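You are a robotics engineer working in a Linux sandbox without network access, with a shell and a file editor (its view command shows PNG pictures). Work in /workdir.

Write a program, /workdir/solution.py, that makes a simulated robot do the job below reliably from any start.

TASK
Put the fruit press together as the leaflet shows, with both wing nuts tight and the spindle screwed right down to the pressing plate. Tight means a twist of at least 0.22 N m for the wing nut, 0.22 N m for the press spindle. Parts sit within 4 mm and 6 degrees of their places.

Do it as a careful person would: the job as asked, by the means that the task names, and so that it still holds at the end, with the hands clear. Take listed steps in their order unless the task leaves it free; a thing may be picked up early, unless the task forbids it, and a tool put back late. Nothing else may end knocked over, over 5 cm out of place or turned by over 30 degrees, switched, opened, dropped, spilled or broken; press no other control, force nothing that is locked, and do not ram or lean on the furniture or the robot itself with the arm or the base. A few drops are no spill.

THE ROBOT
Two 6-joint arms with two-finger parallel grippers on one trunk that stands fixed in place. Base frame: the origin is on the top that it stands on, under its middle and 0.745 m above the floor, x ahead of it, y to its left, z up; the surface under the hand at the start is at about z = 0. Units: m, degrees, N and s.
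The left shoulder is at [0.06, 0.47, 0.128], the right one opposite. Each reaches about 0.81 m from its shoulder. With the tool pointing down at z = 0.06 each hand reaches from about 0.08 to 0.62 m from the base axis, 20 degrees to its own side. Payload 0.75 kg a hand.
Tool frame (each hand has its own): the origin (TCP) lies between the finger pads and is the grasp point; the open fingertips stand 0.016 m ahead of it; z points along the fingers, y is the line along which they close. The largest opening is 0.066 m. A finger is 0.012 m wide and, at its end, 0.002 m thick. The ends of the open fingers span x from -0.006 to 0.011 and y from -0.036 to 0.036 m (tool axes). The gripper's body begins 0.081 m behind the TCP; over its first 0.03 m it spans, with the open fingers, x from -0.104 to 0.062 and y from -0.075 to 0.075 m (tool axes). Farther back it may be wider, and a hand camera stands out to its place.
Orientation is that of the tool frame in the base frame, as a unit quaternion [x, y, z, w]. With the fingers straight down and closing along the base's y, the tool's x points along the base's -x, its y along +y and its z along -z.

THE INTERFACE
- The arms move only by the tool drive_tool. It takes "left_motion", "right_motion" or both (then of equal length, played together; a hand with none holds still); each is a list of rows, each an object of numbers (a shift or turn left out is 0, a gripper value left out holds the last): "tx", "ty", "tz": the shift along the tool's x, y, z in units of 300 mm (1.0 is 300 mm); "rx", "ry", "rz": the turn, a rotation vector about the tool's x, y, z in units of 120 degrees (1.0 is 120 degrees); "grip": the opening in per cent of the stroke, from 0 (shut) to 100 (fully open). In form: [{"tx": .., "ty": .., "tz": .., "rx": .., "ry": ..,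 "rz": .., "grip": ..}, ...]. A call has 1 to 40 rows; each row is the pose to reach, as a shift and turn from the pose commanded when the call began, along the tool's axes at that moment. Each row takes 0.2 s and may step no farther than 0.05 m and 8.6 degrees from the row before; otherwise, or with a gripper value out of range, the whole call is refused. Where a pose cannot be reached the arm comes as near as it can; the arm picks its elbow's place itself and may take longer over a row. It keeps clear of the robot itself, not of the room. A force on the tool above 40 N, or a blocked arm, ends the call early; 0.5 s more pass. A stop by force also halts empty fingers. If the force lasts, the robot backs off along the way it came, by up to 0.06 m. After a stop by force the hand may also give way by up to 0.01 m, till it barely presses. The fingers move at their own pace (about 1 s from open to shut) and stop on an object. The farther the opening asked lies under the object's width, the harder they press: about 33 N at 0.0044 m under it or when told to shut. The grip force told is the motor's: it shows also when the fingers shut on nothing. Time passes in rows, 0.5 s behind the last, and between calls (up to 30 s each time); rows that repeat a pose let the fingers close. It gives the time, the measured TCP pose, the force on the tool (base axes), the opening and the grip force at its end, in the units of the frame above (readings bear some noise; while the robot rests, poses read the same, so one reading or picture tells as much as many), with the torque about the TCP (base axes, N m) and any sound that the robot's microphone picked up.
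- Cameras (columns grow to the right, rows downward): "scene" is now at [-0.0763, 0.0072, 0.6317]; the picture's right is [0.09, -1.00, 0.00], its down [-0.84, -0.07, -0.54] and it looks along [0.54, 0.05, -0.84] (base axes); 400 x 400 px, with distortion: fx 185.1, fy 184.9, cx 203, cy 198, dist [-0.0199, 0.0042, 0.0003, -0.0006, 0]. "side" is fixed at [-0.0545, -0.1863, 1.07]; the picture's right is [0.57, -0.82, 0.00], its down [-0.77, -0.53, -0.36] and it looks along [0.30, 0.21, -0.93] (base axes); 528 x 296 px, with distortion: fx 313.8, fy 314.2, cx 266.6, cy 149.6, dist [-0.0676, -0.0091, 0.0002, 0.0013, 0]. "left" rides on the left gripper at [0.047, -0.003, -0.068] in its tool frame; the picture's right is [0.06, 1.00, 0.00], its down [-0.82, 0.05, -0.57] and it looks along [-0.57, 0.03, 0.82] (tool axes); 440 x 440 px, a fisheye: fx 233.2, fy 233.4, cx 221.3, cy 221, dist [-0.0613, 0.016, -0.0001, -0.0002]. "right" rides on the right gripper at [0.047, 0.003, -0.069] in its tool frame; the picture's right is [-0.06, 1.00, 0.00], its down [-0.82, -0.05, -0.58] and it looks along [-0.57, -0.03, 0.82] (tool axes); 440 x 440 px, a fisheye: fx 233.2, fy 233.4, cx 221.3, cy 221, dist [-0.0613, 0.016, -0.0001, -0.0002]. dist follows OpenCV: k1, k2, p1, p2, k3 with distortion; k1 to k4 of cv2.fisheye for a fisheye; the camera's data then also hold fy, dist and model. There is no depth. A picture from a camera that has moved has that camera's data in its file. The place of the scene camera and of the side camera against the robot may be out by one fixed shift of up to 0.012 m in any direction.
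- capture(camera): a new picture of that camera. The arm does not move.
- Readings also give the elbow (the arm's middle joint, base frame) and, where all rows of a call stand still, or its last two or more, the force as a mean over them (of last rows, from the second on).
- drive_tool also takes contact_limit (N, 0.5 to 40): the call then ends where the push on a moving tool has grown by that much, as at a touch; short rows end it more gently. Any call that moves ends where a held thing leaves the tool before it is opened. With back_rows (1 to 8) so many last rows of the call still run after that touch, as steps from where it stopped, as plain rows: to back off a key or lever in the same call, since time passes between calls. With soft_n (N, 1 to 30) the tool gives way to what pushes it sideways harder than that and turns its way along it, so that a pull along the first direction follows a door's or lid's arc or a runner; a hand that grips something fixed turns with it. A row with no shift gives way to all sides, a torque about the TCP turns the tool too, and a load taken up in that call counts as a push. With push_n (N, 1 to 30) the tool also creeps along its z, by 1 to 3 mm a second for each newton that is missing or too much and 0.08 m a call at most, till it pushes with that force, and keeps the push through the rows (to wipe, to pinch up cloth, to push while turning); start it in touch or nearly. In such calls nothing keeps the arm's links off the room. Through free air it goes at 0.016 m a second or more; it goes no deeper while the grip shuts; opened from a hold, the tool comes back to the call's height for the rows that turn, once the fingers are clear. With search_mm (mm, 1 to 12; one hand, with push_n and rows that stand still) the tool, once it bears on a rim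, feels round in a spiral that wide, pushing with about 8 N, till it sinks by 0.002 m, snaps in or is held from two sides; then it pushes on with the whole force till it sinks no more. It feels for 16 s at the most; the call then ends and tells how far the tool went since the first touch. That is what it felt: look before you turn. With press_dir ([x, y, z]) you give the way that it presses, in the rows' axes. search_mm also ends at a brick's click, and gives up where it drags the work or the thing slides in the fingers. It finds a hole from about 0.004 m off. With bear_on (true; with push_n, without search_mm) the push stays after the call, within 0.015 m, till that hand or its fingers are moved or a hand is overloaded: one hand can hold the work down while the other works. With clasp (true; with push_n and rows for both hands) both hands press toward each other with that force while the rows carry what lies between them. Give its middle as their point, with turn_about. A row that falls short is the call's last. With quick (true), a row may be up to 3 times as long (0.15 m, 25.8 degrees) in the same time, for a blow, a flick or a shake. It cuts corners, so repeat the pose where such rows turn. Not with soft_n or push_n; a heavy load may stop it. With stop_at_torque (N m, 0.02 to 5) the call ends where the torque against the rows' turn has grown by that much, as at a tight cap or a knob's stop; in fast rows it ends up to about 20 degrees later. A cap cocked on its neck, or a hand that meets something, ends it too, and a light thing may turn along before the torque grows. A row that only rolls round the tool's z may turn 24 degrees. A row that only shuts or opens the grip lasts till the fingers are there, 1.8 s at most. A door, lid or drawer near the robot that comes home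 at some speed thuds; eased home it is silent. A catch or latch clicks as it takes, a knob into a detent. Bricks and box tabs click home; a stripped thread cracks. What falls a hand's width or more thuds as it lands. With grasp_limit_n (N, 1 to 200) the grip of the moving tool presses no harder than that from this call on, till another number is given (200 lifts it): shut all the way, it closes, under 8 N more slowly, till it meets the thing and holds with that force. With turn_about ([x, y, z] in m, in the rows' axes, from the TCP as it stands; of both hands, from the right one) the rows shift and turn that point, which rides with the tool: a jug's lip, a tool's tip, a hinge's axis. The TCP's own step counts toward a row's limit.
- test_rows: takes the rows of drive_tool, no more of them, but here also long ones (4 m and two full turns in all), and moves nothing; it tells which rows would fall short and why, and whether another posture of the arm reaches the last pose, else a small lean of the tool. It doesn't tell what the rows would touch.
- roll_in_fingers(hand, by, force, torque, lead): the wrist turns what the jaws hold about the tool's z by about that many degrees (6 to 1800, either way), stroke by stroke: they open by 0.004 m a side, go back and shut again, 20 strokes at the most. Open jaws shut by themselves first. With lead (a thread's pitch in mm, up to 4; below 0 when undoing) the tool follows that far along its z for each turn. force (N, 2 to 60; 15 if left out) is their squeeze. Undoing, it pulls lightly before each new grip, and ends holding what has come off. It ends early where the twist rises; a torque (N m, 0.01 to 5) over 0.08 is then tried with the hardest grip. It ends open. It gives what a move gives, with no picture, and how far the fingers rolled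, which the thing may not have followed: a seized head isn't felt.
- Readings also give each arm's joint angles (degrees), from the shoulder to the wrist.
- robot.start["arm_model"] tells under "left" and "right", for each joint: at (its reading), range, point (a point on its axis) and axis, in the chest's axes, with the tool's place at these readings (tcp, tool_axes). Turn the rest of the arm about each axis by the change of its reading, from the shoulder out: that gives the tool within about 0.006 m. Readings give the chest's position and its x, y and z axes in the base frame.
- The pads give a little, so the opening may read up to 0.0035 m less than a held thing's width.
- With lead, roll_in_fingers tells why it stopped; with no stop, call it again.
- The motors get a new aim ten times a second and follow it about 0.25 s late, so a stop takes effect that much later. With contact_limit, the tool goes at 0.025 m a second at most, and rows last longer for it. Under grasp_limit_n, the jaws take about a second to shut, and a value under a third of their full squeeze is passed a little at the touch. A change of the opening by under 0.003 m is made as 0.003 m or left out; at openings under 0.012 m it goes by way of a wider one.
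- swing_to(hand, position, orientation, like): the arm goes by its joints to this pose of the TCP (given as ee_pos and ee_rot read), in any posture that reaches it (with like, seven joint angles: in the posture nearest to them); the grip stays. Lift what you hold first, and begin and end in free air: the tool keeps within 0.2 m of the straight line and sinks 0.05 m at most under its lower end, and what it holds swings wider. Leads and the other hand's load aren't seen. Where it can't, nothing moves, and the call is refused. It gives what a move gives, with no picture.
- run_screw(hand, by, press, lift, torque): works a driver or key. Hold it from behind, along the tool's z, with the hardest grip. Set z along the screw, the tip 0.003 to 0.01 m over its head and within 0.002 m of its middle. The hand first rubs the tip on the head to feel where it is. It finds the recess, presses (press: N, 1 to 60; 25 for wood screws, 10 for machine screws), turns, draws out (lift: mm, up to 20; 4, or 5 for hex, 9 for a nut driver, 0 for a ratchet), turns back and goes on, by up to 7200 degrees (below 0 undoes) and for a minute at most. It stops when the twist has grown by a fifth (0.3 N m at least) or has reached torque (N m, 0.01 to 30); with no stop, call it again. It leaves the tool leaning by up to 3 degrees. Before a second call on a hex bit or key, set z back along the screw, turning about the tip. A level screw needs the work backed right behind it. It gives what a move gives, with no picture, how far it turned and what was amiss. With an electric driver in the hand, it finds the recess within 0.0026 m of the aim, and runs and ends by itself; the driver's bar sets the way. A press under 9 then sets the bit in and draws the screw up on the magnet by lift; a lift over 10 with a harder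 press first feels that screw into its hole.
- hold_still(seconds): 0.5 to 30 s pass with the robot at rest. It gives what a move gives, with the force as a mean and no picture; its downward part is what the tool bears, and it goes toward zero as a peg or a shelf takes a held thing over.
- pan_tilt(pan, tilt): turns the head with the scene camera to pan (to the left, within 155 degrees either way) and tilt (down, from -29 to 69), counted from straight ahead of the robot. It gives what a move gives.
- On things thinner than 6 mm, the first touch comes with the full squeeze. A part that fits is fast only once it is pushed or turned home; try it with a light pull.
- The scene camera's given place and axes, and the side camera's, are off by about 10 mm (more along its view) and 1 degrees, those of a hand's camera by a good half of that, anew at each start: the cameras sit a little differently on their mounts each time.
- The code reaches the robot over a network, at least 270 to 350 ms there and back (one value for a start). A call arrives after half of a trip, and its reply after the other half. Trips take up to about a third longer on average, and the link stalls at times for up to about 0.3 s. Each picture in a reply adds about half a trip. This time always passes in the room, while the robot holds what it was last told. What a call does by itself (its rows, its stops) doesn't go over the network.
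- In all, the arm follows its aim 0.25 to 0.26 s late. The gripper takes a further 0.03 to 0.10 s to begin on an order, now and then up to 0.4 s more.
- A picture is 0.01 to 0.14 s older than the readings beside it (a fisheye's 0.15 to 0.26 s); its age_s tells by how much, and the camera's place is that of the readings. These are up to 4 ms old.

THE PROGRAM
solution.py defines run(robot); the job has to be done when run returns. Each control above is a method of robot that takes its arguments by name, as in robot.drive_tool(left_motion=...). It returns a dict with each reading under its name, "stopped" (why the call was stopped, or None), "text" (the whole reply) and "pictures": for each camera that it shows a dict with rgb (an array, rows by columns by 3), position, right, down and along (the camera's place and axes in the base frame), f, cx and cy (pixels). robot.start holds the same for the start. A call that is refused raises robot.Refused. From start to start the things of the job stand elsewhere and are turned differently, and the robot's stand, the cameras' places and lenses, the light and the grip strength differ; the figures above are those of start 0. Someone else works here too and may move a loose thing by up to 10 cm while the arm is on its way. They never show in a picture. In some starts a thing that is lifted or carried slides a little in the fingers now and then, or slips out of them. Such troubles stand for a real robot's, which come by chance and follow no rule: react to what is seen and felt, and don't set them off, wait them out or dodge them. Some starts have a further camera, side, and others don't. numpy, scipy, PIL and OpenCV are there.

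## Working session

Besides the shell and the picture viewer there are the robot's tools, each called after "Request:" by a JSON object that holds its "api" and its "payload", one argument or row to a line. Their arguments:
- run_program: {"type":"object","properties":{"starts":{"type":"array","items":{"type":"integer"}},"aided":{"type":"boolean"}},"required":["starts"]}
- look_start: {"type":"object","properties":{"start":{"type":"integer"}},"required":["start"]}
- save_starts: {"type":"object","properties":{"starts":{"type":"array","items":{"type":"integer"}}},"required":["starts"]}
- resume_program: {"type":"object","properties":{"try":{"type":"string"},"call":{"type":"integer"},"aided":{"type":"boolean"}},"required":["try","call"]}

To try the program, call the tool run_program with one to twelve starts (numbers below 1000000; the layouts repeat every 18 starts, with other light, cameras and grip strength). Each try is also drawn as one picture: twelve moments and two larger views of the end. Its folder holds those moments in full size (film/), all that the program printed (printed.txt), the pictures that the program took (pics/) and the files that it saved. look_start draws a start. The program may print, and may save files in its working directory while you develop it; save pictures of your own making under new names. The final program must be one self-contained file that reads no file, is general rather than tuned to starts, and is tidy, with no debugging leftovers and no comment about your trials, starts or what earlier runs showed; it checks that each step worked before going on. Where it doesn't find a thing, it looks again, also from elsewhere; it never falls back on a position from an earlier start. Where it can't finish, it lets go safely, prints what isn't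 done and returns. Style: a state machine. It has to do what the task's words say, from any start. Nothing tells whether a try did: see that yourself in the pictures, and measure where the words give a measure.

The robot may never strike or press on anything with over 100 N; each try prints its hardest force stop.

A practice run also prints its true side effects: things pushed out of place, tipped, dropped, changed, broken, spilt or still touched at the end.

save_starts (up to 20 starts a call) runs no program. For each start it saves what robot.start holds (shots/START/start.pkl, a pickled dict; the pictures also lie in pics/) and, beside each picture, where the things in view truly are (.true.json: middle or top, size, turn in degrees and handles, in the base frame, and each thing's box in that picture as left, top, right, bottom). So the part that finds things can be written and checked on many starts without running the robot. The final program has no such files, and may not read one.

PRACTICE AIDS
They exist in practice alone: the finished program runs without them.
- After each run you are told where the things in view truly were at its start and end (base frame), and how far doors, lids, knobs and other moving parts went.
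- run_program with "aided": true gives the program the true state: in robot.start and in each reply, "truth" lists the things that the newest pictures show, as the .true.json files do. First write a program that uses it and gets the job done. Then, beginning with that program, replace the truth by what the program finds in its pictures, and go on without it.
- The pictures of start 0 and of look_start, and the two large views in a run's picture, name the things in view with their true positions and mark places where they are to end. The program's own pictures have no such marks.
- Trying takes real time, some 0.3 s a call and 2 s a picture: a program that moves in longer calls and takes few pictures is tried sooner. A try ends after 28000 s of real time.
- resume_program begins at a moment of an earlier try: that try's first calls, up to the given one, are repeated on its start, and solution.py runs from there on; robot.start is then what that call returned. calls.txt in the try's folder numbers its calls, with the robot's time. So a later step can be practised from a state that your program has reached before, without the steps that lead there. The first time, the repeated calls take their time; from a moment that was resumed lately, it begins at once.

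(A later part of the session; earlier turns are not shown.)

Request:
{"api": "run_program", "payload": {
  "starts": [100,101,102,103,104,105,106,107,108,109,110,111],
  "aided": true
}}

```text
start 100: the program ran to its end; ended at 1143 s after 569 calls; force stops 0; side effects: none; picture: runs/021_start100/film.png
truly, at the start (base frame, m): press stave middle [0.205, 0.334, 0.06], turned -73.0 degrees; press stave middle [0.216, 0.296, 0.06], turned -73.0 degrees; press stave middle [0.228, 0.257, 0.06], turned -73.0 degrees; press stave middle [0.239, 0.219, 0.06], turned -73.0 degrees; press stave middle [0.251, 0.181, 0.06], turned -73.0 degrees; press stave middle [0.262, 0.142, 0.06], turned -73.0 degrees; press stave middle [0.29, -0.234, 0.06], turned -109.0 degrees; press stave middle [0.277, -0.272, 0.06], turned -109.0 degrees; press stave middle [0.264, -0.31, 0.06], turned -109.0 degrees; press stave middle [0.252, -0.348, 0.06], turned -109.0 degrees; press stave middle [0.239, -0.386, 0.06], turned -109.0 degrees; press stave middle [0.226, -0.424, 0.06], turned -109.0 degrees; press hoop middle [0.414, 0.195, 0.007], turned -88.0 degrees; pressing plate middle [0.491, -0.09, 0.056], turned -77.0 degrees; press beam middle [0.373, -0.311, 0.006], turned -86.0 degrees; wing nut middle [0.52, -0.208, 0.009], turned 3.0 degrees
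truly, at the end (base frame, m): press stave middle [0.381, -0.05, 0.074], turned 90.0 degrees; press stave middle [0.373, -0.02, 0.074], turned -60.0 degrees; press stave middle [0.35, 0.002, 0.074], turned -30.0 degrees; press stave middle [0.32, 0.011, 0.074], turned 0.0 degrees; press stave middle [0.29, 0.002, 0.074], turned 30.0 degrees; press stave middle [0.268, -0.02, 0.074], turned -120.0 degrees; press stave middle [0.372, -0.08, 0.074], turned -120.0 degrees; press stave middle [0.32, -0.111, 0.074], turned 0.0 degrees; press stave middle [0.35, -0.102, 0.074], turned 30.0 degrees; press stave middle [0.29, -0.102, 0.074], turned -31.0 degrees; press stave middle [0.268, -0.08, 0.074], turned 120.0 degrees; press stave middle [0.26, -0.05, 0.074], turned 90.0 degrees; press hoop middle [0.455, 0.132, 0.007], turned -125.0 degrees; pressing plate middle [0.32, -0.051, 0.082], turned -47.0 degrees; press beam middle [0.321, -0.049, 0.156], turned -90.0 degrees; wing nut middle [0.52, -0.208, 0.009], turned 3.0 degrees
Stopped: no way to take the hoop. Not done: hoop, pressing plate, beam.

start 101: the program ran to its end; ended at 887 s after 471 calls; force stops 0; side effects: none; picture: runs/021_start101/film.png
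truly, at the start (base frame, m): press stave middle [0.198, 0.32, 0.06], turned -100.0 degrees; press stave middle [0.191, 0.28, 0.06], turned -100.0 degrees; press stave middle [0.184, 0.241, 0.06], turned -100.0 degrees; press stave middle [0.176, 0.202, 0.06], turned -100.0 degrees; press stave middle [0.169, 0.162, 0.06], turned -100.0 degrees; press stave middle [0.162, 0.123, 0.06], turned -100.0 degrees; press stave middle [0.191, -0.22, 0.06], turned -63.0 degrees; press stave middle [0.209, -0.256, 0.06], turned -63.0 degrees; press stave middle [0.227, -0.292, 0.06], turned -63.0 degrees; press stave middle [0.245, -0.327, 0.06], turned -63.0 degrees; press stave middle [0.264, -0.363, 0.06], turned -63.0 degrees; press stave middle [0.282, -0.399, 0.06], turned -63.0 degrees; press hoop middle [0.437, 0.202, 0.007], turned 146.0 degrees; pressing plate middle [0.486, 0.371, 0.056], turned 177.0 degrees; press beam middle [0.36, -0.325, 0.006], turned -90.0 degrees; wing nut middle [0.458, -0.225, 0.009], turned -105.0 degrees
truly, at the end (base frame, m): press stave middle [0.372, -0.02, 0.074], turned 121.0 degrees; press stave middle [0.35, 0.002, 0.074], turned 150.0 degrees; press stave middle [0.289, 0.003, 0.074], turned -150.0 degrees; press stave middle [0.268, -0.02, 0.074], turned 60.0 degrees; press stave middle [0.32, 0.01, 0.074], turned -180.0 degrees; press stave middle [0.381, -0.05, 0.074], turned -90.0 degrees; press stave middle [0.372, -0.08, 0.074], turned -120.0 degrees; press stave middle [0.35, -0.102, 0.074], turned 30.0 degrees; press stave middle [0.32, -0.11, 0.074], turned 0.0 degrees; press stave middle [0.29, -0.102, 0.074], turned -30.0 degrees; press stave middle [0.268, -0.08, 0.074], turned -60.0 degrees; press stave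 middle [0.259, -0.05, 0.074], turned -90.0 degrees; press hoop middle [0.319, -0.048, 0.117], turned 152.0 degrees; pressing plate middle [0.319, -0.05, 0.082], turned 84.0 degrees; press beam middle [0.321, -0.049, 0.156], turned 90.0 degrees; wing nut middle [0.458, -0.225, 0.009], turned -105.0 degrees

start 102: the program ran to its end; ended at 1012 s after 496 calls; force stops 0; side effects: none; picture: runs/021_start102/film.png
truly, at the start (base frame, m): press stave middle [0.215, 0.354, 0.06], turned -76.0 degrees; press stave middle [0.225, 0.315, 0.06], turned -76.0 degrees; press stave middle [0.235, 0.277, 0.06], turned -76.0 degrees; press stave middle [0.245, 0.238, 0.06], turned -76.0 degrees; press stave middle [0.255, 0.199, 0.06], turned -76.0 degrees; press stave middle [0.265, 0.16, 0.06], turned -76.0 degrees; press stave middle [0.224, -0.254, 0.06], turned -94.0 degrees; press stave middle [0.222, -0.294, 0.06], turned -94.0 degrees; press stave middle [0.219, -0.334, 0.06], turned -94.0 degrees; press stave middle [0.216, -0.374, 0.06], turned -94.0 degrees; press stave middle [0.214, -0.413, 0.06], turned -94.0 degrees; press stave middle [0.211, -0.453, 0.06], turned -94.0 degrees; press hoop middle [0.425, 0.168, 0.007], turned -100.0 degrees; pressing plate middle [0.536, 0.336, 0.056], turned -111.0 degrees; press beam middle [0.308, -0.356, 0.006], turned -98.0 degrees; wing nut middle [0.49, -0.21, 0.009], turned 15.0 degrees
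truly, at the end (base frame, m): press stave middle [0.381, -0.05, 0.074], turned 90.0 degrees; press stave middle [0.372, -0.02, 0.074], turned 120.0 degrees; press stave middle [0.35, 0.003, 0.074], turned 150.0 degrees; press stave middle [0.32, 0.01, 0.074], turned 0.0 degrees; press stave middle [0.29, 0.003, 0.074], turned 30.0 degrees; press stave middle [0.267, -0.02, 0.074], turned -120.0 degrees; press stave middle [0.372, -0.081, 0.074], turned 60.0 degrees; press stave middle [0.35, -0.102, 0.074], turned 30.0 degrees; press stave middle [0.29, -0.103, 0.074], turned -30.0 degrees; press stave middle [0.268, -0.08, 0.074], turned 119.0 degrees; press stave middle [0.259, -0.05, 0.074], turned 90.0 degrees; press stave middle [0.32, -0.111, 0.074], turned 180.0 degrees; press hoop middle [0.32, -0.051, 0.117], turned 7.0 degrees; pressing plate middle [0.32, -0.049, 0.082], turned -41.0 degrees; press beam middle [0.321, -0.049, 0.156], turned -90.0 degrees; wing nut middle [0.49, -0.21, 0.009], turned 15.0 degrees

start 103: the program ran to its end; ended at 1363 s after 676 calls; force stops 0; side effects: none; picture: runs/021_start103/film.png
truly, at the start (base frame, m): press stave middle [0.247, 0.436, 0.06], turned -98.0 degrees; press stave middle [0.242, 0.397, 0.06], turned -98.0 degrees; press stave middle [0.237, 0.357, 0.06], turned -98.0 degrees; press stave middle [0.232, 0.317, 0.06], turned -98.0 degrees; press stave middle [0.226, 0.278, 0.06], turned -98.0 degrees; press stave middle [0.221, 0.238, 0.06], turned -98.0 degrees; press stave middle [0.218, -0.153, 0.06], turned -109.0 degrees; press stave middle [0.205, -0.191, 0.06], turned -109.0 degrees; press stave middle [0.192, -0.229, 0.06], turned -109.0 degrees; press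 stave middle [0.179, -0.267, 0.06], turned -109.0 degrees; press stave middle [0.166, -0.304, 0.06], turned -109.0 degrees; press stave middle [0.153, -0.342, 0.06], turned -109.0 degrees; press hoop middle [0.4, 0.269, 0.007], turned 175.0 degrees; pressing plate middle [0.427, 0.448, 0.056], turned -95.0 degrees; press beam middle [0.514, 0.007, 0.006], turned 79.0 degrees; wing nut middle [0.375, -0.163, 0.009], turned -161.0 degrees
truly, at the end (base frame, m): press stave middle [0.38, 0.05, 0.074], turned 90.0 degrees; press stave middle [0.372, 0.08, 0.074], turned 120.0 degrees; press stave middle [0.268, 0.08, 0.074], turned 61.0 degrees; press stave middle [0.35, 0.103, 0.074], turned -30.0 degrees; press stave middle [0.32, 0.11, 0.074], turned 180.0 degrees; press stave middle [0.29, 0.102, 0.074], turned -150.0 degrees; press stave middle [0.29, -0.002, 0.074], turned -31.0 degrees; press stave middle [0.372, 0.019, 0.074], turned 60.0 degrees; press stave middle [0.268, 0.02, 0.074], turned -60.0 degrees; press stave middle [0.259, 0.05, 0.074], turned -90.0 degrees; press stave middle [0.32, -0.011, 0.074], turned 180.0 degrees; press stave middle [0.35, -0.002, 0.074], turned -150.0 degrees; press hoop middle [0.4, 0.269, 0.007], turned 175.0 degrees; pressing plate middle [0.427, 0.448, 0.056], turned -95.0 degrees; press beam middle [0.321, 0.05, 0.156], turned 90.0 degrees; wing nut middle [0.32, 0.155, 0.181], turned 106.0 degrees
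Stopped: no way to take the nut. Not done: right wing nut, spindle.

start 104: the program ran to its end; ended at 2213 s after 1037 calls; force stops 0; side effects: press stave is still touched; picture: runs/021_start104/film.png
truly, at the start (base frame, m): press stave middle [0.268, 0.432, 0.06], turned -113.0 degrees; press stave middle [0.253, 0.395, 0.06], turned -113.0 degrees; press stave middle [0.237, 0.358, 0.06], turned -113.0 degrees; press stave middle [0.222, 0.322, 0.06], turned -113.0 degrees; press stave middle [0.207, 0.285, 0.06], turned -113.0 degrees; press stave middle [0.191, 0.248, 0.06], turned -113.0 degrees; press stave middle [0.233, -0.123, 0.06], turned -96.0 degrees; press stave middle [0.229, -0.163, 0.06], turned -96.0 degrees; press stave middle [0.224, -0.203, 0.06], turned -96.0 degrees; press stave middle [0.22, -0.243, 0.06], turned -96.0 degrees; press stave middle [0.216, -0.282, 0.06], turned -96.0 degrees; press stave middle [0.212, -0.322, 0.06], turned -96.0 degrees; press hoop middle [0.428, 0.279, 0.007], turned -92.0 degrees; pressing plate middle [0.515, 0.441, 0.056], turned 17.0 degrees; press beam middle [0.32, -0.241, 0.006], turned -95.0 degrees; wing nut middle [0.45, -0.05, 0.009], turned 138.0 degrees
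truly, at the end (base frame, m): press stave middle [0.385, 0.032, 0.074], turned -99.0 degrees; press stave middle [0.382, 0.064, 0.074], turned 112.0 degrees; press stave middle [0.363, 0.089, 0.074], turned 142.0 degrees; press stave middle [0.334, 0.102, 0.074], turned 171.0 degrees; press stave middle [0.303, 0.098, 0.074], turned -159.0 degrees; press stave middle [0.278, 0.079, 0.074], turned -128.0 degrees; press stave middle [0.316, -0.018, 0.074], turned -9.0 degrees; press stave middle [0.347, -0.015, 0.074], turned 21.0 degrees; press stave middle [0.246, -0.504, 0.256], turned -90.0 degrees; press stave middle [0.287, -0.005, 0.074], turned -39.0 degrees; press stave middle [0.269, 0.019, 0.074], turned -69.0 degrees; press stave middle [0.266, 0.051, 0.074], turned -99.0 degrees; press hoop middle [0.428, 0.279, 0.007], turned -92.0 degrees; pressing plate middle [0.515, 0.441, 0.056], turned 17.0 degrees; press beam middle [0.32, -0.241, 0.006], turned -95.0 degrees; wing nut middle [0.45, -0.05, 0.009], turned 138.0 degrees
Stopped: nowhere to put the stave. Not done: stave 12, hoop, pressing plate, beam.

start 105: the program ran to its end; ended at 2215 s after 1135 calls; force stops 0; side effects: none; picture: runs/021_start105/film.png
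truly, at the start (base frame, m): press stave middle [0.281, 0.401, 0.06], turned -86.0 degrees; press stave middle [0.284, 0.361, 0.06], turned -86.0 degrees; press stave middle [0.287, 0.321, 0.06], turned -86.0 degrees; press stave middle [0.29, 0.281, 0.06], turned -86.0 degrees; press stave middle [0.293, 0.242, 0.06], turned -86.0 degrees; press stave middle [0.296, 0.202, 0.06], turned -86.0 degrees; press stave middle [0.244, -0.169, 0.06], turned -86.0 degrees; press stave middle [0.246, -0.209, 0.06], turned -86.0 degrees; press stave middle [0.249, -0.249, 0.06], turned -86.0 degrees; press stave middle [0.252, -0.288, 0.06], turned -86.0 degrees; press stave middle [0.254, -0.328, 0.06], turned -86.0 degrees; press stave middle [0.257, -0.368, 0.06], turned -86.0 degrees; press hoop middle [0.422, 0.231, 0.007], turned -96.0 degrees; pressing plate middle [0.518, 0.399, 0.056], turned 89.0 degrees; press beam middle [0.333, -0.312, 0.006], turned 90.0 degrees; wing nut middle [0.506, -0.112, 0.012], turned -99.0 degrees
truly, at the end (base frame, m): press stave middle [0.38, 0.0, 0.074], turned 90.0 degrees; press stave middle [0.372, 0.03, 0.074], turned 120.0 degrees; press stave middle [0.35, 0.052, 0.074], turned 150.0 degrees; press stave middle [0.32, 0.06, 0.074], turned -180.0 degrees; press stave middle [0.292, 0.053, 0.074], turned -150.0 degrees; press stave middle [0.268, 0.027, 0.074], turned -120.0 degrees; press stave middle [0.372, -0.031, 0.074], turned -120.0 degrees; press stave middle [0.351, -0.053, 0.074], turned 30.0 degrees; press stave middle [0.323, -0.059, 0.074], turned 0.0 degrees; press stave middle [0.29, -0.053, 0.074], turned -30.0 degrees; press stave middle [0.268, -0.031, 0.074], turned -60.0 degrees; press stave middle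 [0.259, -0.001, 0.074], turned -90.0 degrees; press hoop middle [0.277, -0.018, 0.1], turned 105.0 degrees; pressing plate middle [0.146, 0.121, 0.056], turned -138.0 degrees; press beam middle [0.447, 0.269, 0.006], turned 121.0 degrees; wing nut middle [0.506, -0.112, 0.012], turned -99.0 degrees
Stopped: no way to take the hoop. Not done: hoop, pressing plate, beam.
Stopped: something is in the way. Not done: pressing plate, beam.
Stopped: the beam does not go in. Not done: beam.

start 106: the program ran to its end; ended at 1726 s after 877 calls; force stops 0; side effects: none; picture: runs/021_start106/film.png
truly, at the start (base frame, m): press stave middle [0.227, 0.419, 0.06], turned -85.0 degrees; press stave middle [0.23, 0.379, 0.06], turned -85.0 degrees; press stave middle [0.234, 0.339, 0.06], turned -85.0 degrees; press stave middle [0.237, 0.299, 0.06], turned -85.0 degrees; press stave middle [0.24, 0.259, 0.06], turned -85.0 degrees; press stave middle [0.243, 0.22, 0.06], turned -85.0 degrees; press stave middle [0.086, -0.125, 0.06], turned -74.0 degrees; press stave middle [0.097, -0.164, 0.06], turned -74.0 degrees; press stave middle [0.108, -0.202, 0.06], turned -74.0 degrees; press stave middle [0.119, -0.241, 0.06], turned -74.0 degrees; press stave middle [0.129, -0.279, 0.06], turned -74.0 degrees; press stave middle [0.14, -0.317, 0.06], turned -74.0 degrees; press hoop middle [0.378, 0.287, 0.007], turned -90.0 degrees; pressing plate middle [0.038, 0.115, 0.056], turned -3.0 degrees; press beam middle [0.437, 0.041, 0.006], turned -103.0 degrees; wing nut middle [0.321, -0.141, 0.009], turned -70.0 degrees
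truly, at the end (base frame, m): press stave middle [0.33, 0.05, 0.074], turned 90.0 degrees; press stave middle [0.322, 0.08, 0.074], turned 120.0 degrees; press stave middle [0.3, 0.103, 0.074], turned 150.0 degrees; press stave middle [0.243, 0.102, 0.074], turned -150.0 degrees; press stave middle [0.27, 0.11, 0.074], turned 0.0 degrees; press stave middle [0.219, 0.097, 0.084], turned 57.0 degrees; press stave middle [0.323, 0.02, 0.074], turned -120.0 degrees; press stave middle [0.27, -0.01, 0.074], turned -180.0 degrees; press stave middle [0.302, 0.001, 0.074], turned 30.0 degrees; press stave middle [0.24, -0.003, 0.074], turned -30.0 degrees; press stave middle [0.218, 0.019, 0.074], turned 120.0 degrees; press stave middle [0.211, 0.05, 0.074], turned 90.0 degrees; press hoop middle [0.241, 0.024, 0.095], turned 156.0 degrees; pressing plate middle [0.346, 0.259, 0.056], turned 112.0 degrees; press beam middle [0.27, 0.049, 0.159], turned -90.0 degrees; wing nut middle [0.321, -0.141, 0.009], turned -70.0 degrees
Stopped: no way to take the hoop. Not done: hoop, pressing plate, beam.
Stopped: something is in the way. Not done: pressing plate, beam.

start 107: the program ran to its end; ended at 1113 s after 578 calls; force stops 0; side effects: press nut is still touched; picture: runs/021_start107/film.png
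truly, at the start (base frame, m): press stave middle [0.169, 0.349, 0.06], turned -83.0 degrees; press stave middle [0.174, 0.309, 0.06], turned -83.0 degrees; press stave middle [0.179, 0.269, 0.06], turned -83.0 degrees; press stave middle [0.184, 0.23, 0.06], turned -83.0 degrees; press stave middle [0.19, 0.19, 0.06], turned -83.0 degrees; press stave middle [0.195, 0.15, 0.06], turned -83.0 degrees; press stave middle [0.18, -0.27, 0.06], turned -68.0 degrees; press stave middle [0.195, -0.307, 0.06], turned -68.0 degrees; press stave middle [0.21, -0.344, 0.06], turned -68.0 degrees; press stave middle [0.225, -0.381, 0.06], turned -68.0 degrees; press stave middle [0.241, -0.418, 0.06], turned -68.0 degrees; press stave middle [0.256, -0.455, 0.06], turned -68.0 degrees; press hoop middle [0.39, 0.179, 0.007], turned -20.0 degrees; pressing plate middle [0.342, 0.359, 0.056], turned 54.0 degrees; press beam middle [0.356, -0.376, 0.006], turned -98.0 degrees; wing nut middle [0.538, -0.172, 0.009], turned 14.0 degrees
truly, at the end (base frame, m): press stave middle [0.38, -0.05, 0.074], turned 90.0 degrees; press stave middle [0.373, -0.02, 0.074], turned 120.0 degrees; press stave middle [0.268, -0.02, 0.074], turned -120.0 degrees; press stave middle [0.35, 0.003, 0.074], turned -30.0 degrees; press stave middle [0.32, 0.011, 0.074], turned 0.0 degrees; press stave middle [0.29, 0.002, 0.074], turned 30.0 degrees; press stave middle [0.35, -0.103, 0.074], turned 30.0 degrees; press stave middle [0.32, -0.11, 0.074], turned -180.0 degrees; press stave middle [0.29, -0.102, 0.074], turned -30.0 degrees; press stave middle [0.373, -0.08, 0.074], turned -120.0 degrees; press stave middle [0.268, -0.08, 0.074], turned -60.0 degrees; press stave middle [0.26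, -0.05, 0.074], turned -90.0 degrees; press hoop middle [0.39, 0.179, 0.007], turned -20.0 degrees; pressing plate middle [0.342, 0.359, 0.056], turned 54.0 degrees; press beam middle [0.319, -0.05, 0.156], turned -90.0 degrees; wing nut middle [0.32, 0.055, 0.181], turned -139.0 degrees
Stopped: nowhere to put the nut. Not done: right wing nut, spindle.

start 108: the program ran to its end; ended at 881 s after 489 calls; force stops 0; side effects: none; picture: runs/021_start108/film.png
truly, at the start (base frame, m): press stave middle [0.261, 0.44, 0.06], turned -116.0 degrees; press stave middle [0.244, 0.404, 0.06], turned -116.0 degrees; press stave middle [0.226, 0.368, 0.06], turned -116.0 degrees; press stave middle [0.209, 0.332, 0.06], turned -116.0 degrees; press stave middle [0.191, 0.296, 0.06], turned -116.0 degrees; press stave middle [0.173, 0.26, 0.06], turned -116.0 degrees; press stave middle [0.23, -0.162, 0.06], turned -90.0 degrees; press stave middle [0.23, -0.202, 0.06], turned -90.0 degrees; press stave middle [0.23, -0.242, 0.06], turned -90.0 degrees; press stave middle [0.23, -0.282, 0.06], turned -90.0 degrees; press stave middle [0.23, -0.322, 0.06], turned -90.0 degrees; press stave middle [0.23, -0.362, 0.06], turned -90.0 degrees; press hoop middle [0.461, 0.261, 0.007], turned -92.0 degrees; pressing plate middle [0.414, 0.414, 0.056], turned -102.0 degrees; press beam middle [0.36, -0.215, 0.006], turned -95.0 degrees; wing nut middle [0.528, -0.016, 0.009], turned -164.0 degrees
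truly, at the end (base frame, m): press stave middle [0.381, 0.05, 0.074], turned 90.0 degrees; press stave middle [0.373, 0.08, 0.074], turned -60.0 degrees; press stave middle [0.35, 0.102, 0.074], turned 150.0 degrees; press stave middle [0.32, 0.111, 0.074], turned -180.0 degrees; press stave middle [0.29, 0.102, 0.074], turned -150.0 degrees; press stave middle [0.268, 0.08, 0.074], turned -119.0 degrees; press stave middle [0.372, 0.02, 0.074], turned -120.0 degrees; press stave middle [0.35, -0.003, 0.074], turned 30.0 degrees; press stave middle [0.32, -0.011, 0.074], turned 180.0 degrees; press stave middle [0.29, -0.002, 0.074], turned -31.0 degrees; press stave middle [0.268, 0.02, 0.074], turned -60.0 degrees; press stave middle [0.26, 0.05, 0.074], turned -90.0 degrees; press hoop middle [0.322, 0.05, 0.117], turned -27.0 degrees; pressing plate middle [0.319, 0.05, 0.082], turned -75.0 degrees; press beam middle [0.32, 0.049, 0.156], turned 90.0 degrees; wing nut middle [0.528, -0.016, 0.009], turned -164.0 degrees

start 109: the program ran to its end; ended at 1262 s after 606 calls; force stops 0; side effects: none; picture: runs/021_start109/film.png
truly, at the start (base frame, m): press stave middle [0.298, 0.454, 0.06], turned -97.0 degrees; press stave middle [0.293, 0.415, 0.06], turned -97.0 degrees; press stave middle [0.288, 0.375, 0.06], turned -97.0 degrees; press stave middle [0.282, 0.335, 0.06], turned -97.0 degrees; press stave middle [0.277, 0.296, 0.06], turned -97.0 degrees; press stave middle [0.272, 0.256, 0.06], turned -97.0 degrees; press stave middle [0.142, -0.149, 0.06], turned -68.0 degrees; press stave middle [0.157, -0.187, 0.06], turned -68.0 degrees; press stave middle [0.172, -0.224, 0.06], turned -68.0 degrees; press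 stave middle [0.187, -0.261, 0.06], turned -68.0 degrees; press stave middle [0.202, -0.298, 0.06], turned -68.0 degrees; press stave middle [0.217, -0.335, 0.06], turned -68.0 degrees; press hoop middle [0.438, 0.276, 0.007], turned -101.0 degrees; pressing plate middle [0.481, 0.441, 0.056], turned -12.0 degrees; press beam middle [0.3, -0.256, 0.006], turned -82.0 degrees; wing nut middle [0.411, -0.155, 0.009], turned 154.0 degrees
truly, at the end (base frame, m): press stave middle [0.381, 0.05, 0.074], turned 90.0 degrees; press stave middle [0.373, 0.08, 0.074], turned 120.0 degrees; press stave middle [0.35, 0.102, 0.074], turned 150.0 degrees; press stave middle [0.32, 0.11, 0.074], turned 180.0 degrees; press stave middle [0.29, 0.102, 0.074], turned -150.0 degrees; press stave middle [0.268, 0.08, 0.074], turned -120.0 degrees; press stave middle [0.373, 0.02, 0.074], turned -120.0 degrees; press stave middle [0.35, -0.003, 0.074], turned -150.0 degrees; press stave middle [0.32, -0.011, 0.074], turned 180.0 degrees; press stave middle [0.29, -0.003, 0.074], turned -30.0 degrees; press stave middle [0.268, 0.02, 0.074], turned -60.0 degrees; press stave middle [0.26, 0.05, 0.074], turned -90.0 degrees; press hoop middle [0.482, 0.107, 0.007], turned 161.0 degrees; pressing plate middle [0.32, 0.049, 0.082], turned 33.0 degrees; press beam middle [0.32, 0.05, 0.156], turned 90.0 degrees; wing nut middle [0.411, -0.155, 0.009], turned 154.0 degrees
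Stopped: no way to take the hoop. Not done: hoop, pressing plate, beam.

start 110: the program ran to its end; ended at 1099 s after 549 calls; force stops 0; side effects: none; picture: runs/021_start110/film.png
truly, at the start (base frame, m): press stave middle [0.09, 0.277, 0.06], turned -82.0 degrees; press stave middle [0.096, 0.237, 0.06], turned -82.0 degrees; press stave middle [0.101, 0.198, 0.06], turned -82.0 degrees; press stave middle [0.107, 0.158, 0.06], turned -82.0 degrees; press stave middle [0.113, 0.118, 0.06], turned -82.0 degrees; press stave middle [0.119, 0.079, 0.06], turned -82.0 degrees; press stave middle [0.228, -0.278, 0.06], turned -97.0 degrees; press stave middle [0.223, -0.318, 0.06], turned -97.0 degrees; press stave middle [0.218, -0.358, 0.06], turned -97.0 degrees; press stave middle [0.213, -0.397, 0.06], turned -97.0 degrees; press stave middle [0.208, -0.437, 0.06], turned -97.0 degrees; press stave middle [0.203, -0.477, 0.06], turned -97.0 degrees; press hoop middle [0.304, 0.112, 0.007], turned -90.0 degrees; pressing plate middle [0.316, 0.301, 0.056], turned -94.0 degrees; press beam middle [0.294, -0.379, 0.006], turned -91.0 degrees; wing nut middle [0.437, -0.221, 0.009], turned 27.0 degrees
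truly, at the end (base frame, m): press stave middle [0.218, -0.07, 0.074], turned -120.0 degrees; press stave middle [0.3, -0.048, 0.074], turned -30.0 degrees; press stave middle [0.24, -0.048, 0.074], turned -150.0 degrees; press stave middle [0.27, -0.04, 0.074], turned -180.0 degrees; press stave middle [0.33, -0.1, 0.074], turned -90.0 degrees; press stave middle [0.322, -0.07, 0.074], turned 120.0 degrees; press stave middle [0.301, -0.152, 0.074], turned 30.0 degrees; press stave middle [0.27, -0.161, 0.074], turned 180.0 degrees; press stave middle [0.24, -0.152, 0.074], turned 150.0 degrees; press stave middle [0.218, -0.13, 0.074], turned 120.0 degrees; press stave middle [0.21, -0.1, 0.074], turned 90.0 degrees; press stave middle [0.323, -0.13, 0.074], turned 60.0 degrees; press hoop middle [0.273, -0.099, 0.117], turned -157.0 degrees; pressing plate middle [0.271, -0.099, 0.082], turned -177.0 degrees; press beam middle [0.271, -0.101, 0.156], turned -90.0 degrees; wing nut middle [0.437, -0.221, 0.009], turned 27.0 degrees

start 111: the program ran to its end; ended at 1454 s after 710 calls; force stops 0; side effects: none; picture: runs/021_start111/film.png
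truly, at the start (base frame, m): press stave middle [0.283, 0.412, 0.06], turned -111.0 degrees; press stave middle [0.268, 0.375, 0.06], turned -111.0 degrees; press stave middle [0.254, 0.337, 0.06], turned -111.0 degrees; press stave middle [0.239, 0.3, 0.06], turned -111.0 degrees; press stave middle [0.225, 0.263, 0.06], turned -111.0 degrees; press stave middle [0.21, 0.225, 0.06], turned -111.0 degrees; press stave middle [0.212, -0.143, 0.06], turned -106.0 degrees; press stave middle [0.201, -0.182, 0.06], turned -106.0 degrees; press stave middle [0.19, -0.22, 0.06], turned -106.0 degrees; press stave middle [0.179, -0.259, 0.06], turned -106.0 degrees; press stave middle [0.168, -0.297, 0.06], turned -106.0 degrees; press stave middle [0.157, -0.335, 0.06], turned -106.0 degrees; press hoop middle [0.437, 0.285, 0.007], turned -82.0 degrees; pressing plate middle [0.51, 0.445, 0.056], turned 104.0 degrees; press beam middle [0.325, -0.351, 0.006], turned 89.0 degrees; wing nut middle [0.547, 0.045, 0.009], turned 54.0 degrees
truly, at the end (base frame, m): press stave middle [0.38, 0.05, 0.074], turned 90.0 degrees; press stave middle [0.372, 0.081, 0.074], turned 120.0 degrees; press stave middle [0.268, 0.08, 0.074], turned 60.0 degrees; press stave middle [0.35, 0.103, 0.074], turned -30.0 degrees; press stave middle [0.32, 0.111, 0.074], turned -180.0 degrees; press stave middle [0.29, 0.102, 0.074], turned -150.0 degrees; press stave middle [0.289, -0.002, 0.074], turned -30.0 degrees; press stave middle [0.372, 0.02, 0.074], turned 60.0 degrees; press stave middle [0.268, 0.02, 0.074], turned -60.0 degrees; press stave middle [0.259, 0.05, 0.074], turned -90.0 degrees; press stave middle [0.32, -0.01, 0.074], turned -180.0 degrees; press stave middle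 [0.35, -0.003, 0.074], turned -150.0 degrees; press hoop middle [0.437, 0.285, 0.007], turned -82.0 degrees; pressing plate middle [0.51, 0.445, 0.056], turned 104.0 degrees; press beam middle [0.32, 0.05, 0.156], turned -90.0 degrees; wing nut middle [0.32, 0.155, 0.181], turned 140.0 degrees
Stopped: no way to take the nut. Not done: right wing nut, spindle.
```

```bash
cd /workdir; for s in 100 101 102 103 107 108 109 110 111; do echo "== $s"; grep -E "^(DROP|SETBACK|GAVEUP|LOCATED (base|hoop|plate|beam|stave)|  trace|Traceback)" runs/021_start$s/log.txt | awk '/DROP/{f=1} f' | cut -c1-120 | uniq | awk '{k=$1 $2 $3 $4 $5 $6; if ($1=="SETBACK" && c[k]++>=2) next; print}' | grep -v "^LOCATED" | head -34; done 2>&1 | cut -c1-110 | head -230
```

```text
== 100
DROP hoop mode 1 False [363.48  91.21 247.45] call 343
SETBACK hoop place dropped on purpose
  trace [90, 91, 92] hoop 0.61 [445.71 133.83  -2.56] tilt 1
  trace [93, 94, 95] hoop 0.63 [447.58 133.36   9.75] tilt 179
SETBACK hoop pick no way to take the hoop
  trace [96, 97, 98] hoop 0.61 [445.8  134.19  11.03] tilt 179
  trace [99, 100, 101] hoop 0.63 [447.1  133.45  10.09] tilt 180
SETBACK hoop pick no way to take the hoop
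  trace [102, 103, 104] hoop 0.63 [447.68 133.07   9.25] tilt 179
  trace [105, 106, 107] hoop 0.61 [447.46 133.38  -2.38] tilt 0
  trace [108, 109, 110] hoop 0.61 [446.56 133.95   9.72] tilt 180
  trace [111, 112, 113] hoop 0.63 [447.21 133.35  10.5 ] tilt 179
  trace [114, 115, 116] hoop 0.62 [447.83 133.41   8.97] tilt 179
  trace [117, 118, 119] hoop 0.63 [446.98 133.54   9.15] tilt 180
  trace [120, 121, 122] hoop 0.60 [446.71 133.5    8.37] tilt 180
  trace [123, 124, 125] hoop 0.62 [447.36 132.95  10.34] tilt 179
  trace [126, 127, 128] hoop 0.61 [447.45 133.12  -1.71] tilt 1
  trace [129, 130, 131] hoop 0.60 [446.98 133.77  -2.73] tilt 0
  trace [132, 133, 134] hoop 0.60 [446.3  134.28   9.2 ] tilt 179
  trace [135, 136, 137] hoop 0.63 [447.31 133.54   9.09] tilt 179
  trace [138, 139, 140] hoop 0.61 [447.31 133.07  -1.78] tilt 1
  trace [141, 142, 143] hoop 0.60 [446.92 133.54  -2.65] tilt 0
GAVEUP hoop
DROP plate mode 2 True [ 482.54 -142.44  175.29] call 468
SETBACK pressing plate place dropped on purpose
  trace [147, 148, 149] plate 0.59 [532.27  -2.    57.48] tilt 0
  trace [150, 151, 152] plate 0.60 [532.07  -1.97  56.85] tilt 0
DROP beam mode 0 False [ 376.72 -282.39  108.72] call 523
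SETBACK beam place dropped on purpose
  trace [161, 162, 163] beam 0.65 [ 368.97 -282.93    5.87] tilt 1
  trace [164, 165, 166] beam 0.64 [ 368.67 -282.42    6.21] tilt 0
== 101
DROP hoop mode 2 False [470.15 205.6  175.7 ] call 327
SETBACK hoop place dropped on purpose
  trace [86, 87, 88] hoop 0.71 [426.79 159.37   7.51] tilt 1
  trace [89, 90, 91] hoop 0.74 [427.7  159.03   7.33] tilt 0
DROP plate mode 0 False [454.61 199.83 312.72] call 375
SETBACK pressing plate place dropped on purpose
  trace [99, 100, 101] plate 0.62 [502.17 164.21  57.56] tilt 0
  trace [102, 103, 104] plate 0.62 [502.16 163.26  57.32] tilt 0
DROP beam mode 1 False [337.74 -94.22 222.92] call 428
SETBACK beam place dropped on purpose
  trace [113, 114, 115] beam 0.59 [ 414.11 -190.35    5.04] tilt 1
  trace [116, 117, 118] beam 0.57 [ 413.66 -190.8     6.06] tilt 1
== 102
DROP hoop mode 0 False [376.31 166.4  141.28] call 321
SETBACK hoop place dropped on purpose
  trace [86, 87, 88] hoop 0.71 [427.89 122.54   4.76] tilt 0
  trace [89, 90, 91] hoop 0.70 [427.62 122.03   5.1 ] tilt 0
SETBACK hoop pick the left arm was stopped
  trace [94, 95, 96] hoop 0.70 [426.2  126.36   4.77] tilt 0
  trace [97, 98, 99] hoop 0.70 [426.32 125.74   5.39] tilt 0
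DROP plate mode 1 False [428.63  73.73 277.16] call 394
SETBACK pressing plate place dropped on purpose
  trace [108, 109, 110] plate 0.54 [492.52  61.38  54.74] tilt 1
  trace [111, 112, 113] plate 0.55 [492.73  61.08  54.94] tilt 1
DROP beam mode 2 True [ 294.39 -357.25  108.1 ] call 458
SETBACK beam place dropped on purpose
  trace [122, 123, 124] beam 0.66 [ 359.46 -371.89    3.67] tilt 1
  trace [125, 126, 127] beam 0.61 [ 359.12 -371.49    4.44] tilt 0
== 103
DROP stave mode 0 False [285.45 269.45 273.01] call 113
SETBACK stave 3 place dropped on purpose
  trace [34, 35, 36] stave 0.62 [243.61 181.17   5.46] tilt 90
  trace [37, 38, 39] stave 0.66 [243.93 180.85   5.39] tilt 90
SETBACK stave 6 pick no way to take the stave
  trace [55, 56, 57] stave 0.68 [244.29 180.94   5.29] tilt 90
  trace [58, 59, 60] stave 0.66 [243.94 181.12   4.16] tilt 91
DROP stave mode 0 False [214.43 182.52  65.72] call 214
SETBACK stave 6 place dropped on purpose
  trace [63, 64, 65] stave 0.41 [227.5  291.53  20.61] tilt 94
  trace [66, 67, 68] stave 0.34 [226.71 290.41  17.85] tilt 89
  trace [69, 70, 71] stave 0.32 [221.07 258.76   5.34] tilt 90
  trace [72, 73, 74] stave 0.30 [218.95 257.87   5.4 ] tilt 90
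  trace [75, 76, 77] stave 0.23 [231.47 212.44  47.5 ] tilt 0
  trace [78, 79, 80] stave 0.63 [271.86 165.88   5.1 ] tilt 90
  trace [81, 82, 83] stave 0.61 [272.48 165.96   5.51] tilt 91
DROP stave mode 0 False [ 229.98 -198.29  204.61] call 363
SETBACK stave 9 place dropped on purpose
  trace [105, 106, 107] stave 0.63 [ 328.57 -209.02    5.39] tilt 90
  trace [108, 109, 110] stave 0.61 [ 327.75 -209.06    5.42] tilt 90
DROP nut mode 0 False [434.68  43.22 214.08] call 519
SETBACK left wing nut place dropped on purpose
  trace [144, 145, 146] nut 0.57 [404.81 -13.87   7.39] tilt 114
  trace [147, 148, 149] nut 0.65 [404.89 -14.25   8.97] tilt 90
SETBACK right wing nut pick no way to take the nut
  trace [156, 157, 158] nut 0.63 [405.82 -14.34   8.87] tilt 90
  trace [159, 160, 161] nut 0.65 [404.84 -14.77   8.67] tilt 90
SETBACK right wing nut pick no way to take the nut
  trace [162, 163, 164] nut 0.63 [404.42 -14.44   9.08] tilt 90
  trace [165, 166, 167] nut 0.61 [404.54 -13.7    8.45] tilt 90
  trace [168, 169, 170] nut 0.63 [404.55 -14.36   8.4 ] tilt 90
  trace [171, 172, 173] nut 0.62 [405.08 -13.91   8.81] tilt 90
  trace [174, 175, 176] nut 0.65 [405.37 -14.04   9.09] tilt 90
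  trace [177, 178, 179] nut 0.63 [405.15 -13.99   8.58] tilt 90
== 107
DROP stave mode 0 False [334.64 102.75 376.08] call 113
SETBACK stave 3 place dropped on purpose
  trace [34, 35, 36] stave 0.66 [300.62 141.51   5.21] tilt 90
  trace [37, 38, 39] stave 0.61 [301.31 141.27   5.74] tilt 90
SETBACK stave 6 pick no way to take the stave
  trace [55, 56, 57] stave 0.63 [301.51 141.33   5.37] tilt 90
  trace [58, 59, 60] stave 0.60 [301.47 140.16   5.51] tilt 90
DROP stave mode 0 False [219.7  206.35 112.08] call 220
SETBACK stave 6 place dropped on purpose
  trace [62, 63, 64] stave 0.61 [242.1  215.17   5.31] tilt 90
  trace [65, 66, 67] stave 0.57 [241.87 214.81   5.4 ] tilt 90
SETBACK stave 6 pick no way to take the stave
  trace [68, 69, 70] stave 0.61 [241.88 214.47   7.28] tilt 91
  trace [71, 72, 73] stave 0.59 [242.24 214.72   5.48] tilt 90
  trace [74, 75, 76] stave 0.62 [242.13 214.68   5.28] tilt 90
  trace [77, 78, 79] stave 0.55 [241.92 214.32   5.98] tilt 90
DROP stave mode 0 False [ 276.55 -306.08  255.38] call 359
SETBACK stave 9 place dropped on purpose
  trace [101, 102, 103] stave 0.56 [ 297.68 -369.66    4.88] tilt 90
  trace [104, 105, 106] stave 0.60 [ 298.87 -369.01    5.7 ] tilt 90
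DROP nut mode 0 False [ 449.91 -138.68  103.89] call 518
SETBACK left wing nut place dropped on purpose
  trace [139, 140, 141] nut 0.60 [ 438.58 -181.07    9.39] tilt 107
  trace [142, 143, 144] nut 0.63 [ 439.41 -181.19    8.09] tilt 91
SETBACK right wing nut place nowhere to put the nut
GAVEUP right wing nut
== 108
DROP hoop mode 0 False [502.81 252.36 165.86] call 352
SETBACK hoop place dropped on purpose
  trace [85, 86, 87] hoop 0.73 [456.11 220.92   7.24] tilt 0
  trace [88, 89, 90] hoop 0.72 [455.95 220.82   7.13] tilt 1
SETBACK pressing plate place the left arm was stopped
  trace [98, 99, 100] plate 0.56 [405.26 374.15  57.4 ] tilt 0
  trace [101, 102, 103] plate 0.59 [405.27 374.47  56.96] tilt 0
DROP beam mode 2 True [ 371.44 -216.16  107.82] call 449
SETBACK beam place dropped on purpose
  trace [111, 112, 113] beam 0.64 [ 344.43 -214.54    5.52] tilt 1
  trace [114, 115, 116] beam 0.59 [ 344.59 -213.96    6.24] tilt 0
== 109
DROP hoop mode 1 False [293.29  89.99 173.07] call 328
SETBACK hoop place dropped on purpose
  trace [84, 85, 86] hoop 0.60 [379.24  53.    79.85] tilt 67
  trace [87, 88, 89] hoop 0.62 [379.99  52.85  79.25] tilt 66
SETBACK hoop pick no way to take the hoop
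  trace [90, 91, 92] hoop 0.64 [379.99  53.26  79.37] tilt 67
  trace [93, 94, 95] hoop 0.64 [380.33  53.39  79.3 ] tilt 66
SETBACK hoop pick no way to take the hoop
  trace [96, 97, 98] hoop 0.63 [380.15  53.38  79.5 ] tilt 66
  trace [99, 100, 101] hoop 0.61 [380.11  52.95  79.21] tilt 66
  trace [102, 103, 104] hoop 0.63 [380.21  53.74  79.42] tilt 66
  trace [105, 106, 107] hoop 0.61 [380.01  53.17  79.44] tilt 66
  trace [108, 109, 110] hoop 0.64 [380.2   53.2   79.26] tilt 66
  trace [111, 112, 113] hoop 0.61 [380.11  52.99  79.  ] tilt 66
  trace [114, 115, 116] hoop 0.64 [380.36  53.05  79.34] tilt 66
  trace [117, 118, 119] hoop 0.62 [380.2   53.55  79.64] tilt 67
  trace [120, 121, 122] hoop 0.63 [380.88  52.45  78.87] tilt 66
  trace [123, 124, 125] hoop 0.62 [380.18  53.12  79.46] tilt 66
  trace [126, 127, 128] hoop 0.63 [380.4   53.18  79.1 ] tilt 66
  trace [129, 130, 131] hoop 0.61 [380.28  52.93  78.98] tilt 66
  trace [132, 133, 134] hoop 0.63 [380.45  53.68  78.87] tilt 66
  trace [135, 136, 137] hoop 0.61 [380.03  53.06  79.2 ] tilt 66
GAVEUP hoop
DROP plate mode 2 True [474.36 391.85 176.21] call 450
SETBACK pressing plate place dropped on purpose
  trace [140, 141, 142] plate 0.55 [476.63 432.07  55.34] tilt 0
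  trace [143, 144, 145] plate 0.58 [476.36 431.65  55.01] tilt 0
SETBACK pressing plate place something is in the way
SETBACK pressing plate place the plate has not stayed
  trace [160, 161, 162] plate 0.59 [205.59 -66.11  55.45] tilt 0
  trace [163, 164, 165] plate 0.62 [206.19 -65.53  56.19] tilt 0
DROP beam mode 0 False [ 326.7  -220.67  141.5 ] call 567
SETBACK beam place dropped on purpose
  trace [173, 174, 175] beam 0.63 [ 331.2  -218.1     6.14] tilt 0
== 110
DROP hoop mode 2 False [299.05 -36.06 322.69] call 346
SETBACK hoop place dropped on purpose
  trace [85, 86, 87] hoop 0.66 [293.26 -45.58 105.9 ] tilt 46
  trace [88, 89, 90] hoop 0.66 [292.9  -45.66 106.47] tilt 47
DROP plate mode 0 False [351.86 104.82 271.63] call 394
SETBACK pressing plate place dropped on purpose
  trace [99, 100, 101] plate 0.58 [406.16 123.03  55.  ] tilt 0
  trace [102, 103, 104] plate 0.59 [406.8  123.05  55.38] tilt 0
SETBACK pressing plate place something is in the way
DROP beam mode 1 False [ 282.88 -257.05  223.59] call 464
SETBACK beam place dropped on purpose
  trace [115, 116, 117] beam 0.53 [ 269.99 -229.51    6.42] tilt 0
  trace [118, 119, 120] beam 0.54 [ 269.45 -230.4     6.29] tilt 0
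SETBACK beam place the beam has turned in the fingers
== 111
DROP stave mode 0 False [294.99 248.3  282.88] call 105
SETBACK stave 3 place dropped on purpose
  trace [33, 34, 35] stave 0.58 [236.54 177.18  12.25] tilt 90
  trace [36, 37, 38] stave 0.59 [236.6  178.25  11.51] tilt 90
SETBACK stave 6 pick no way to take the stave
  trace [54, 55, 56] stave 0.60 [237.07 178.3   11.75] tilt 90
  trace [57, 58, 59] stave 0.59 [236.31 178.07  11.91] tilt 90
SETBACK stave 6 pick no way to take the stave
  trace [60, 61, 62] stave 0.62 [236.52 178.54  11.7 ] tilt 90
  trace [63, 64, 65] stave 0.62 [236.06 178.55  12.84] tilt 90
  trace [66, 67, 68] stave 0.55 [236.93 178.42  11.81] tilt 90
  trace [69, 70, 71] stave 0.64 [236.14 178.59  12.08] tilt 90
  trace [72, 73, 74] stave 0.56 [236.57 178.39  11.85] tilt 90
  trace [75, 76, 77] stave 0.63 [236.1  178.64  11.88] tilt 90
  trace [78, 79, 80] stave 0.58 [235.85 178.21  11.46] tilt 90
  trace [81, 82, 83] stave 0.62 [236.85 178.53  11.48] tilt 90
DROP stave mode 0 False [219.91 267.61 104.18] call 256
SETBACK stave 6 place dropped on purpose
  trace [86, 87, 88] stave 0.65 [265.76 231.51  21.46] tilt 72
  trace [89, 90, 91] stave 0.67 [265.53 231.49  20.49] tilt 72
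DROP stave mode 0 False [ 204.91 -164.55  244.52] call 370
SETBACK stave 9 place dropped on purpose
  trace [115, 116, 117] stave 0.57 [ 246.66 -231.95    5.34] tilt 90
  trace [118, 119, 120] stave 0.58 [ 247.01 -230.91    5.07] tilt 90
SETBACK left wing nut pick the nut is not where it was
DROP nut mode 0 False [394.14 -91.02 189.63] call 537
SETBACK left wing nut place dropped on purpose
  trace [157, 158, 159] nut 0.63 [ 425.6  -188.54    7.53] tilt 127
  trace [160, 161, 162] nut 0.63 [ 425.38 -188.32    7.47] tilt 126
SETBACK right wing nut pick no way to take the nut
  trace [173, 174, 175] nut 0.62 [ 424.27 -189.42    7.24] tilt 127
  trace [176, 177, 178] nut 0.63 [ 425.26 -188.29    7.69] tilt 126
SETBACK right wing nut pick no way to take the nut
  trace [179, 180, 181] nut 0.59 [ 424.   -189.33    7.84] tilt 127
```

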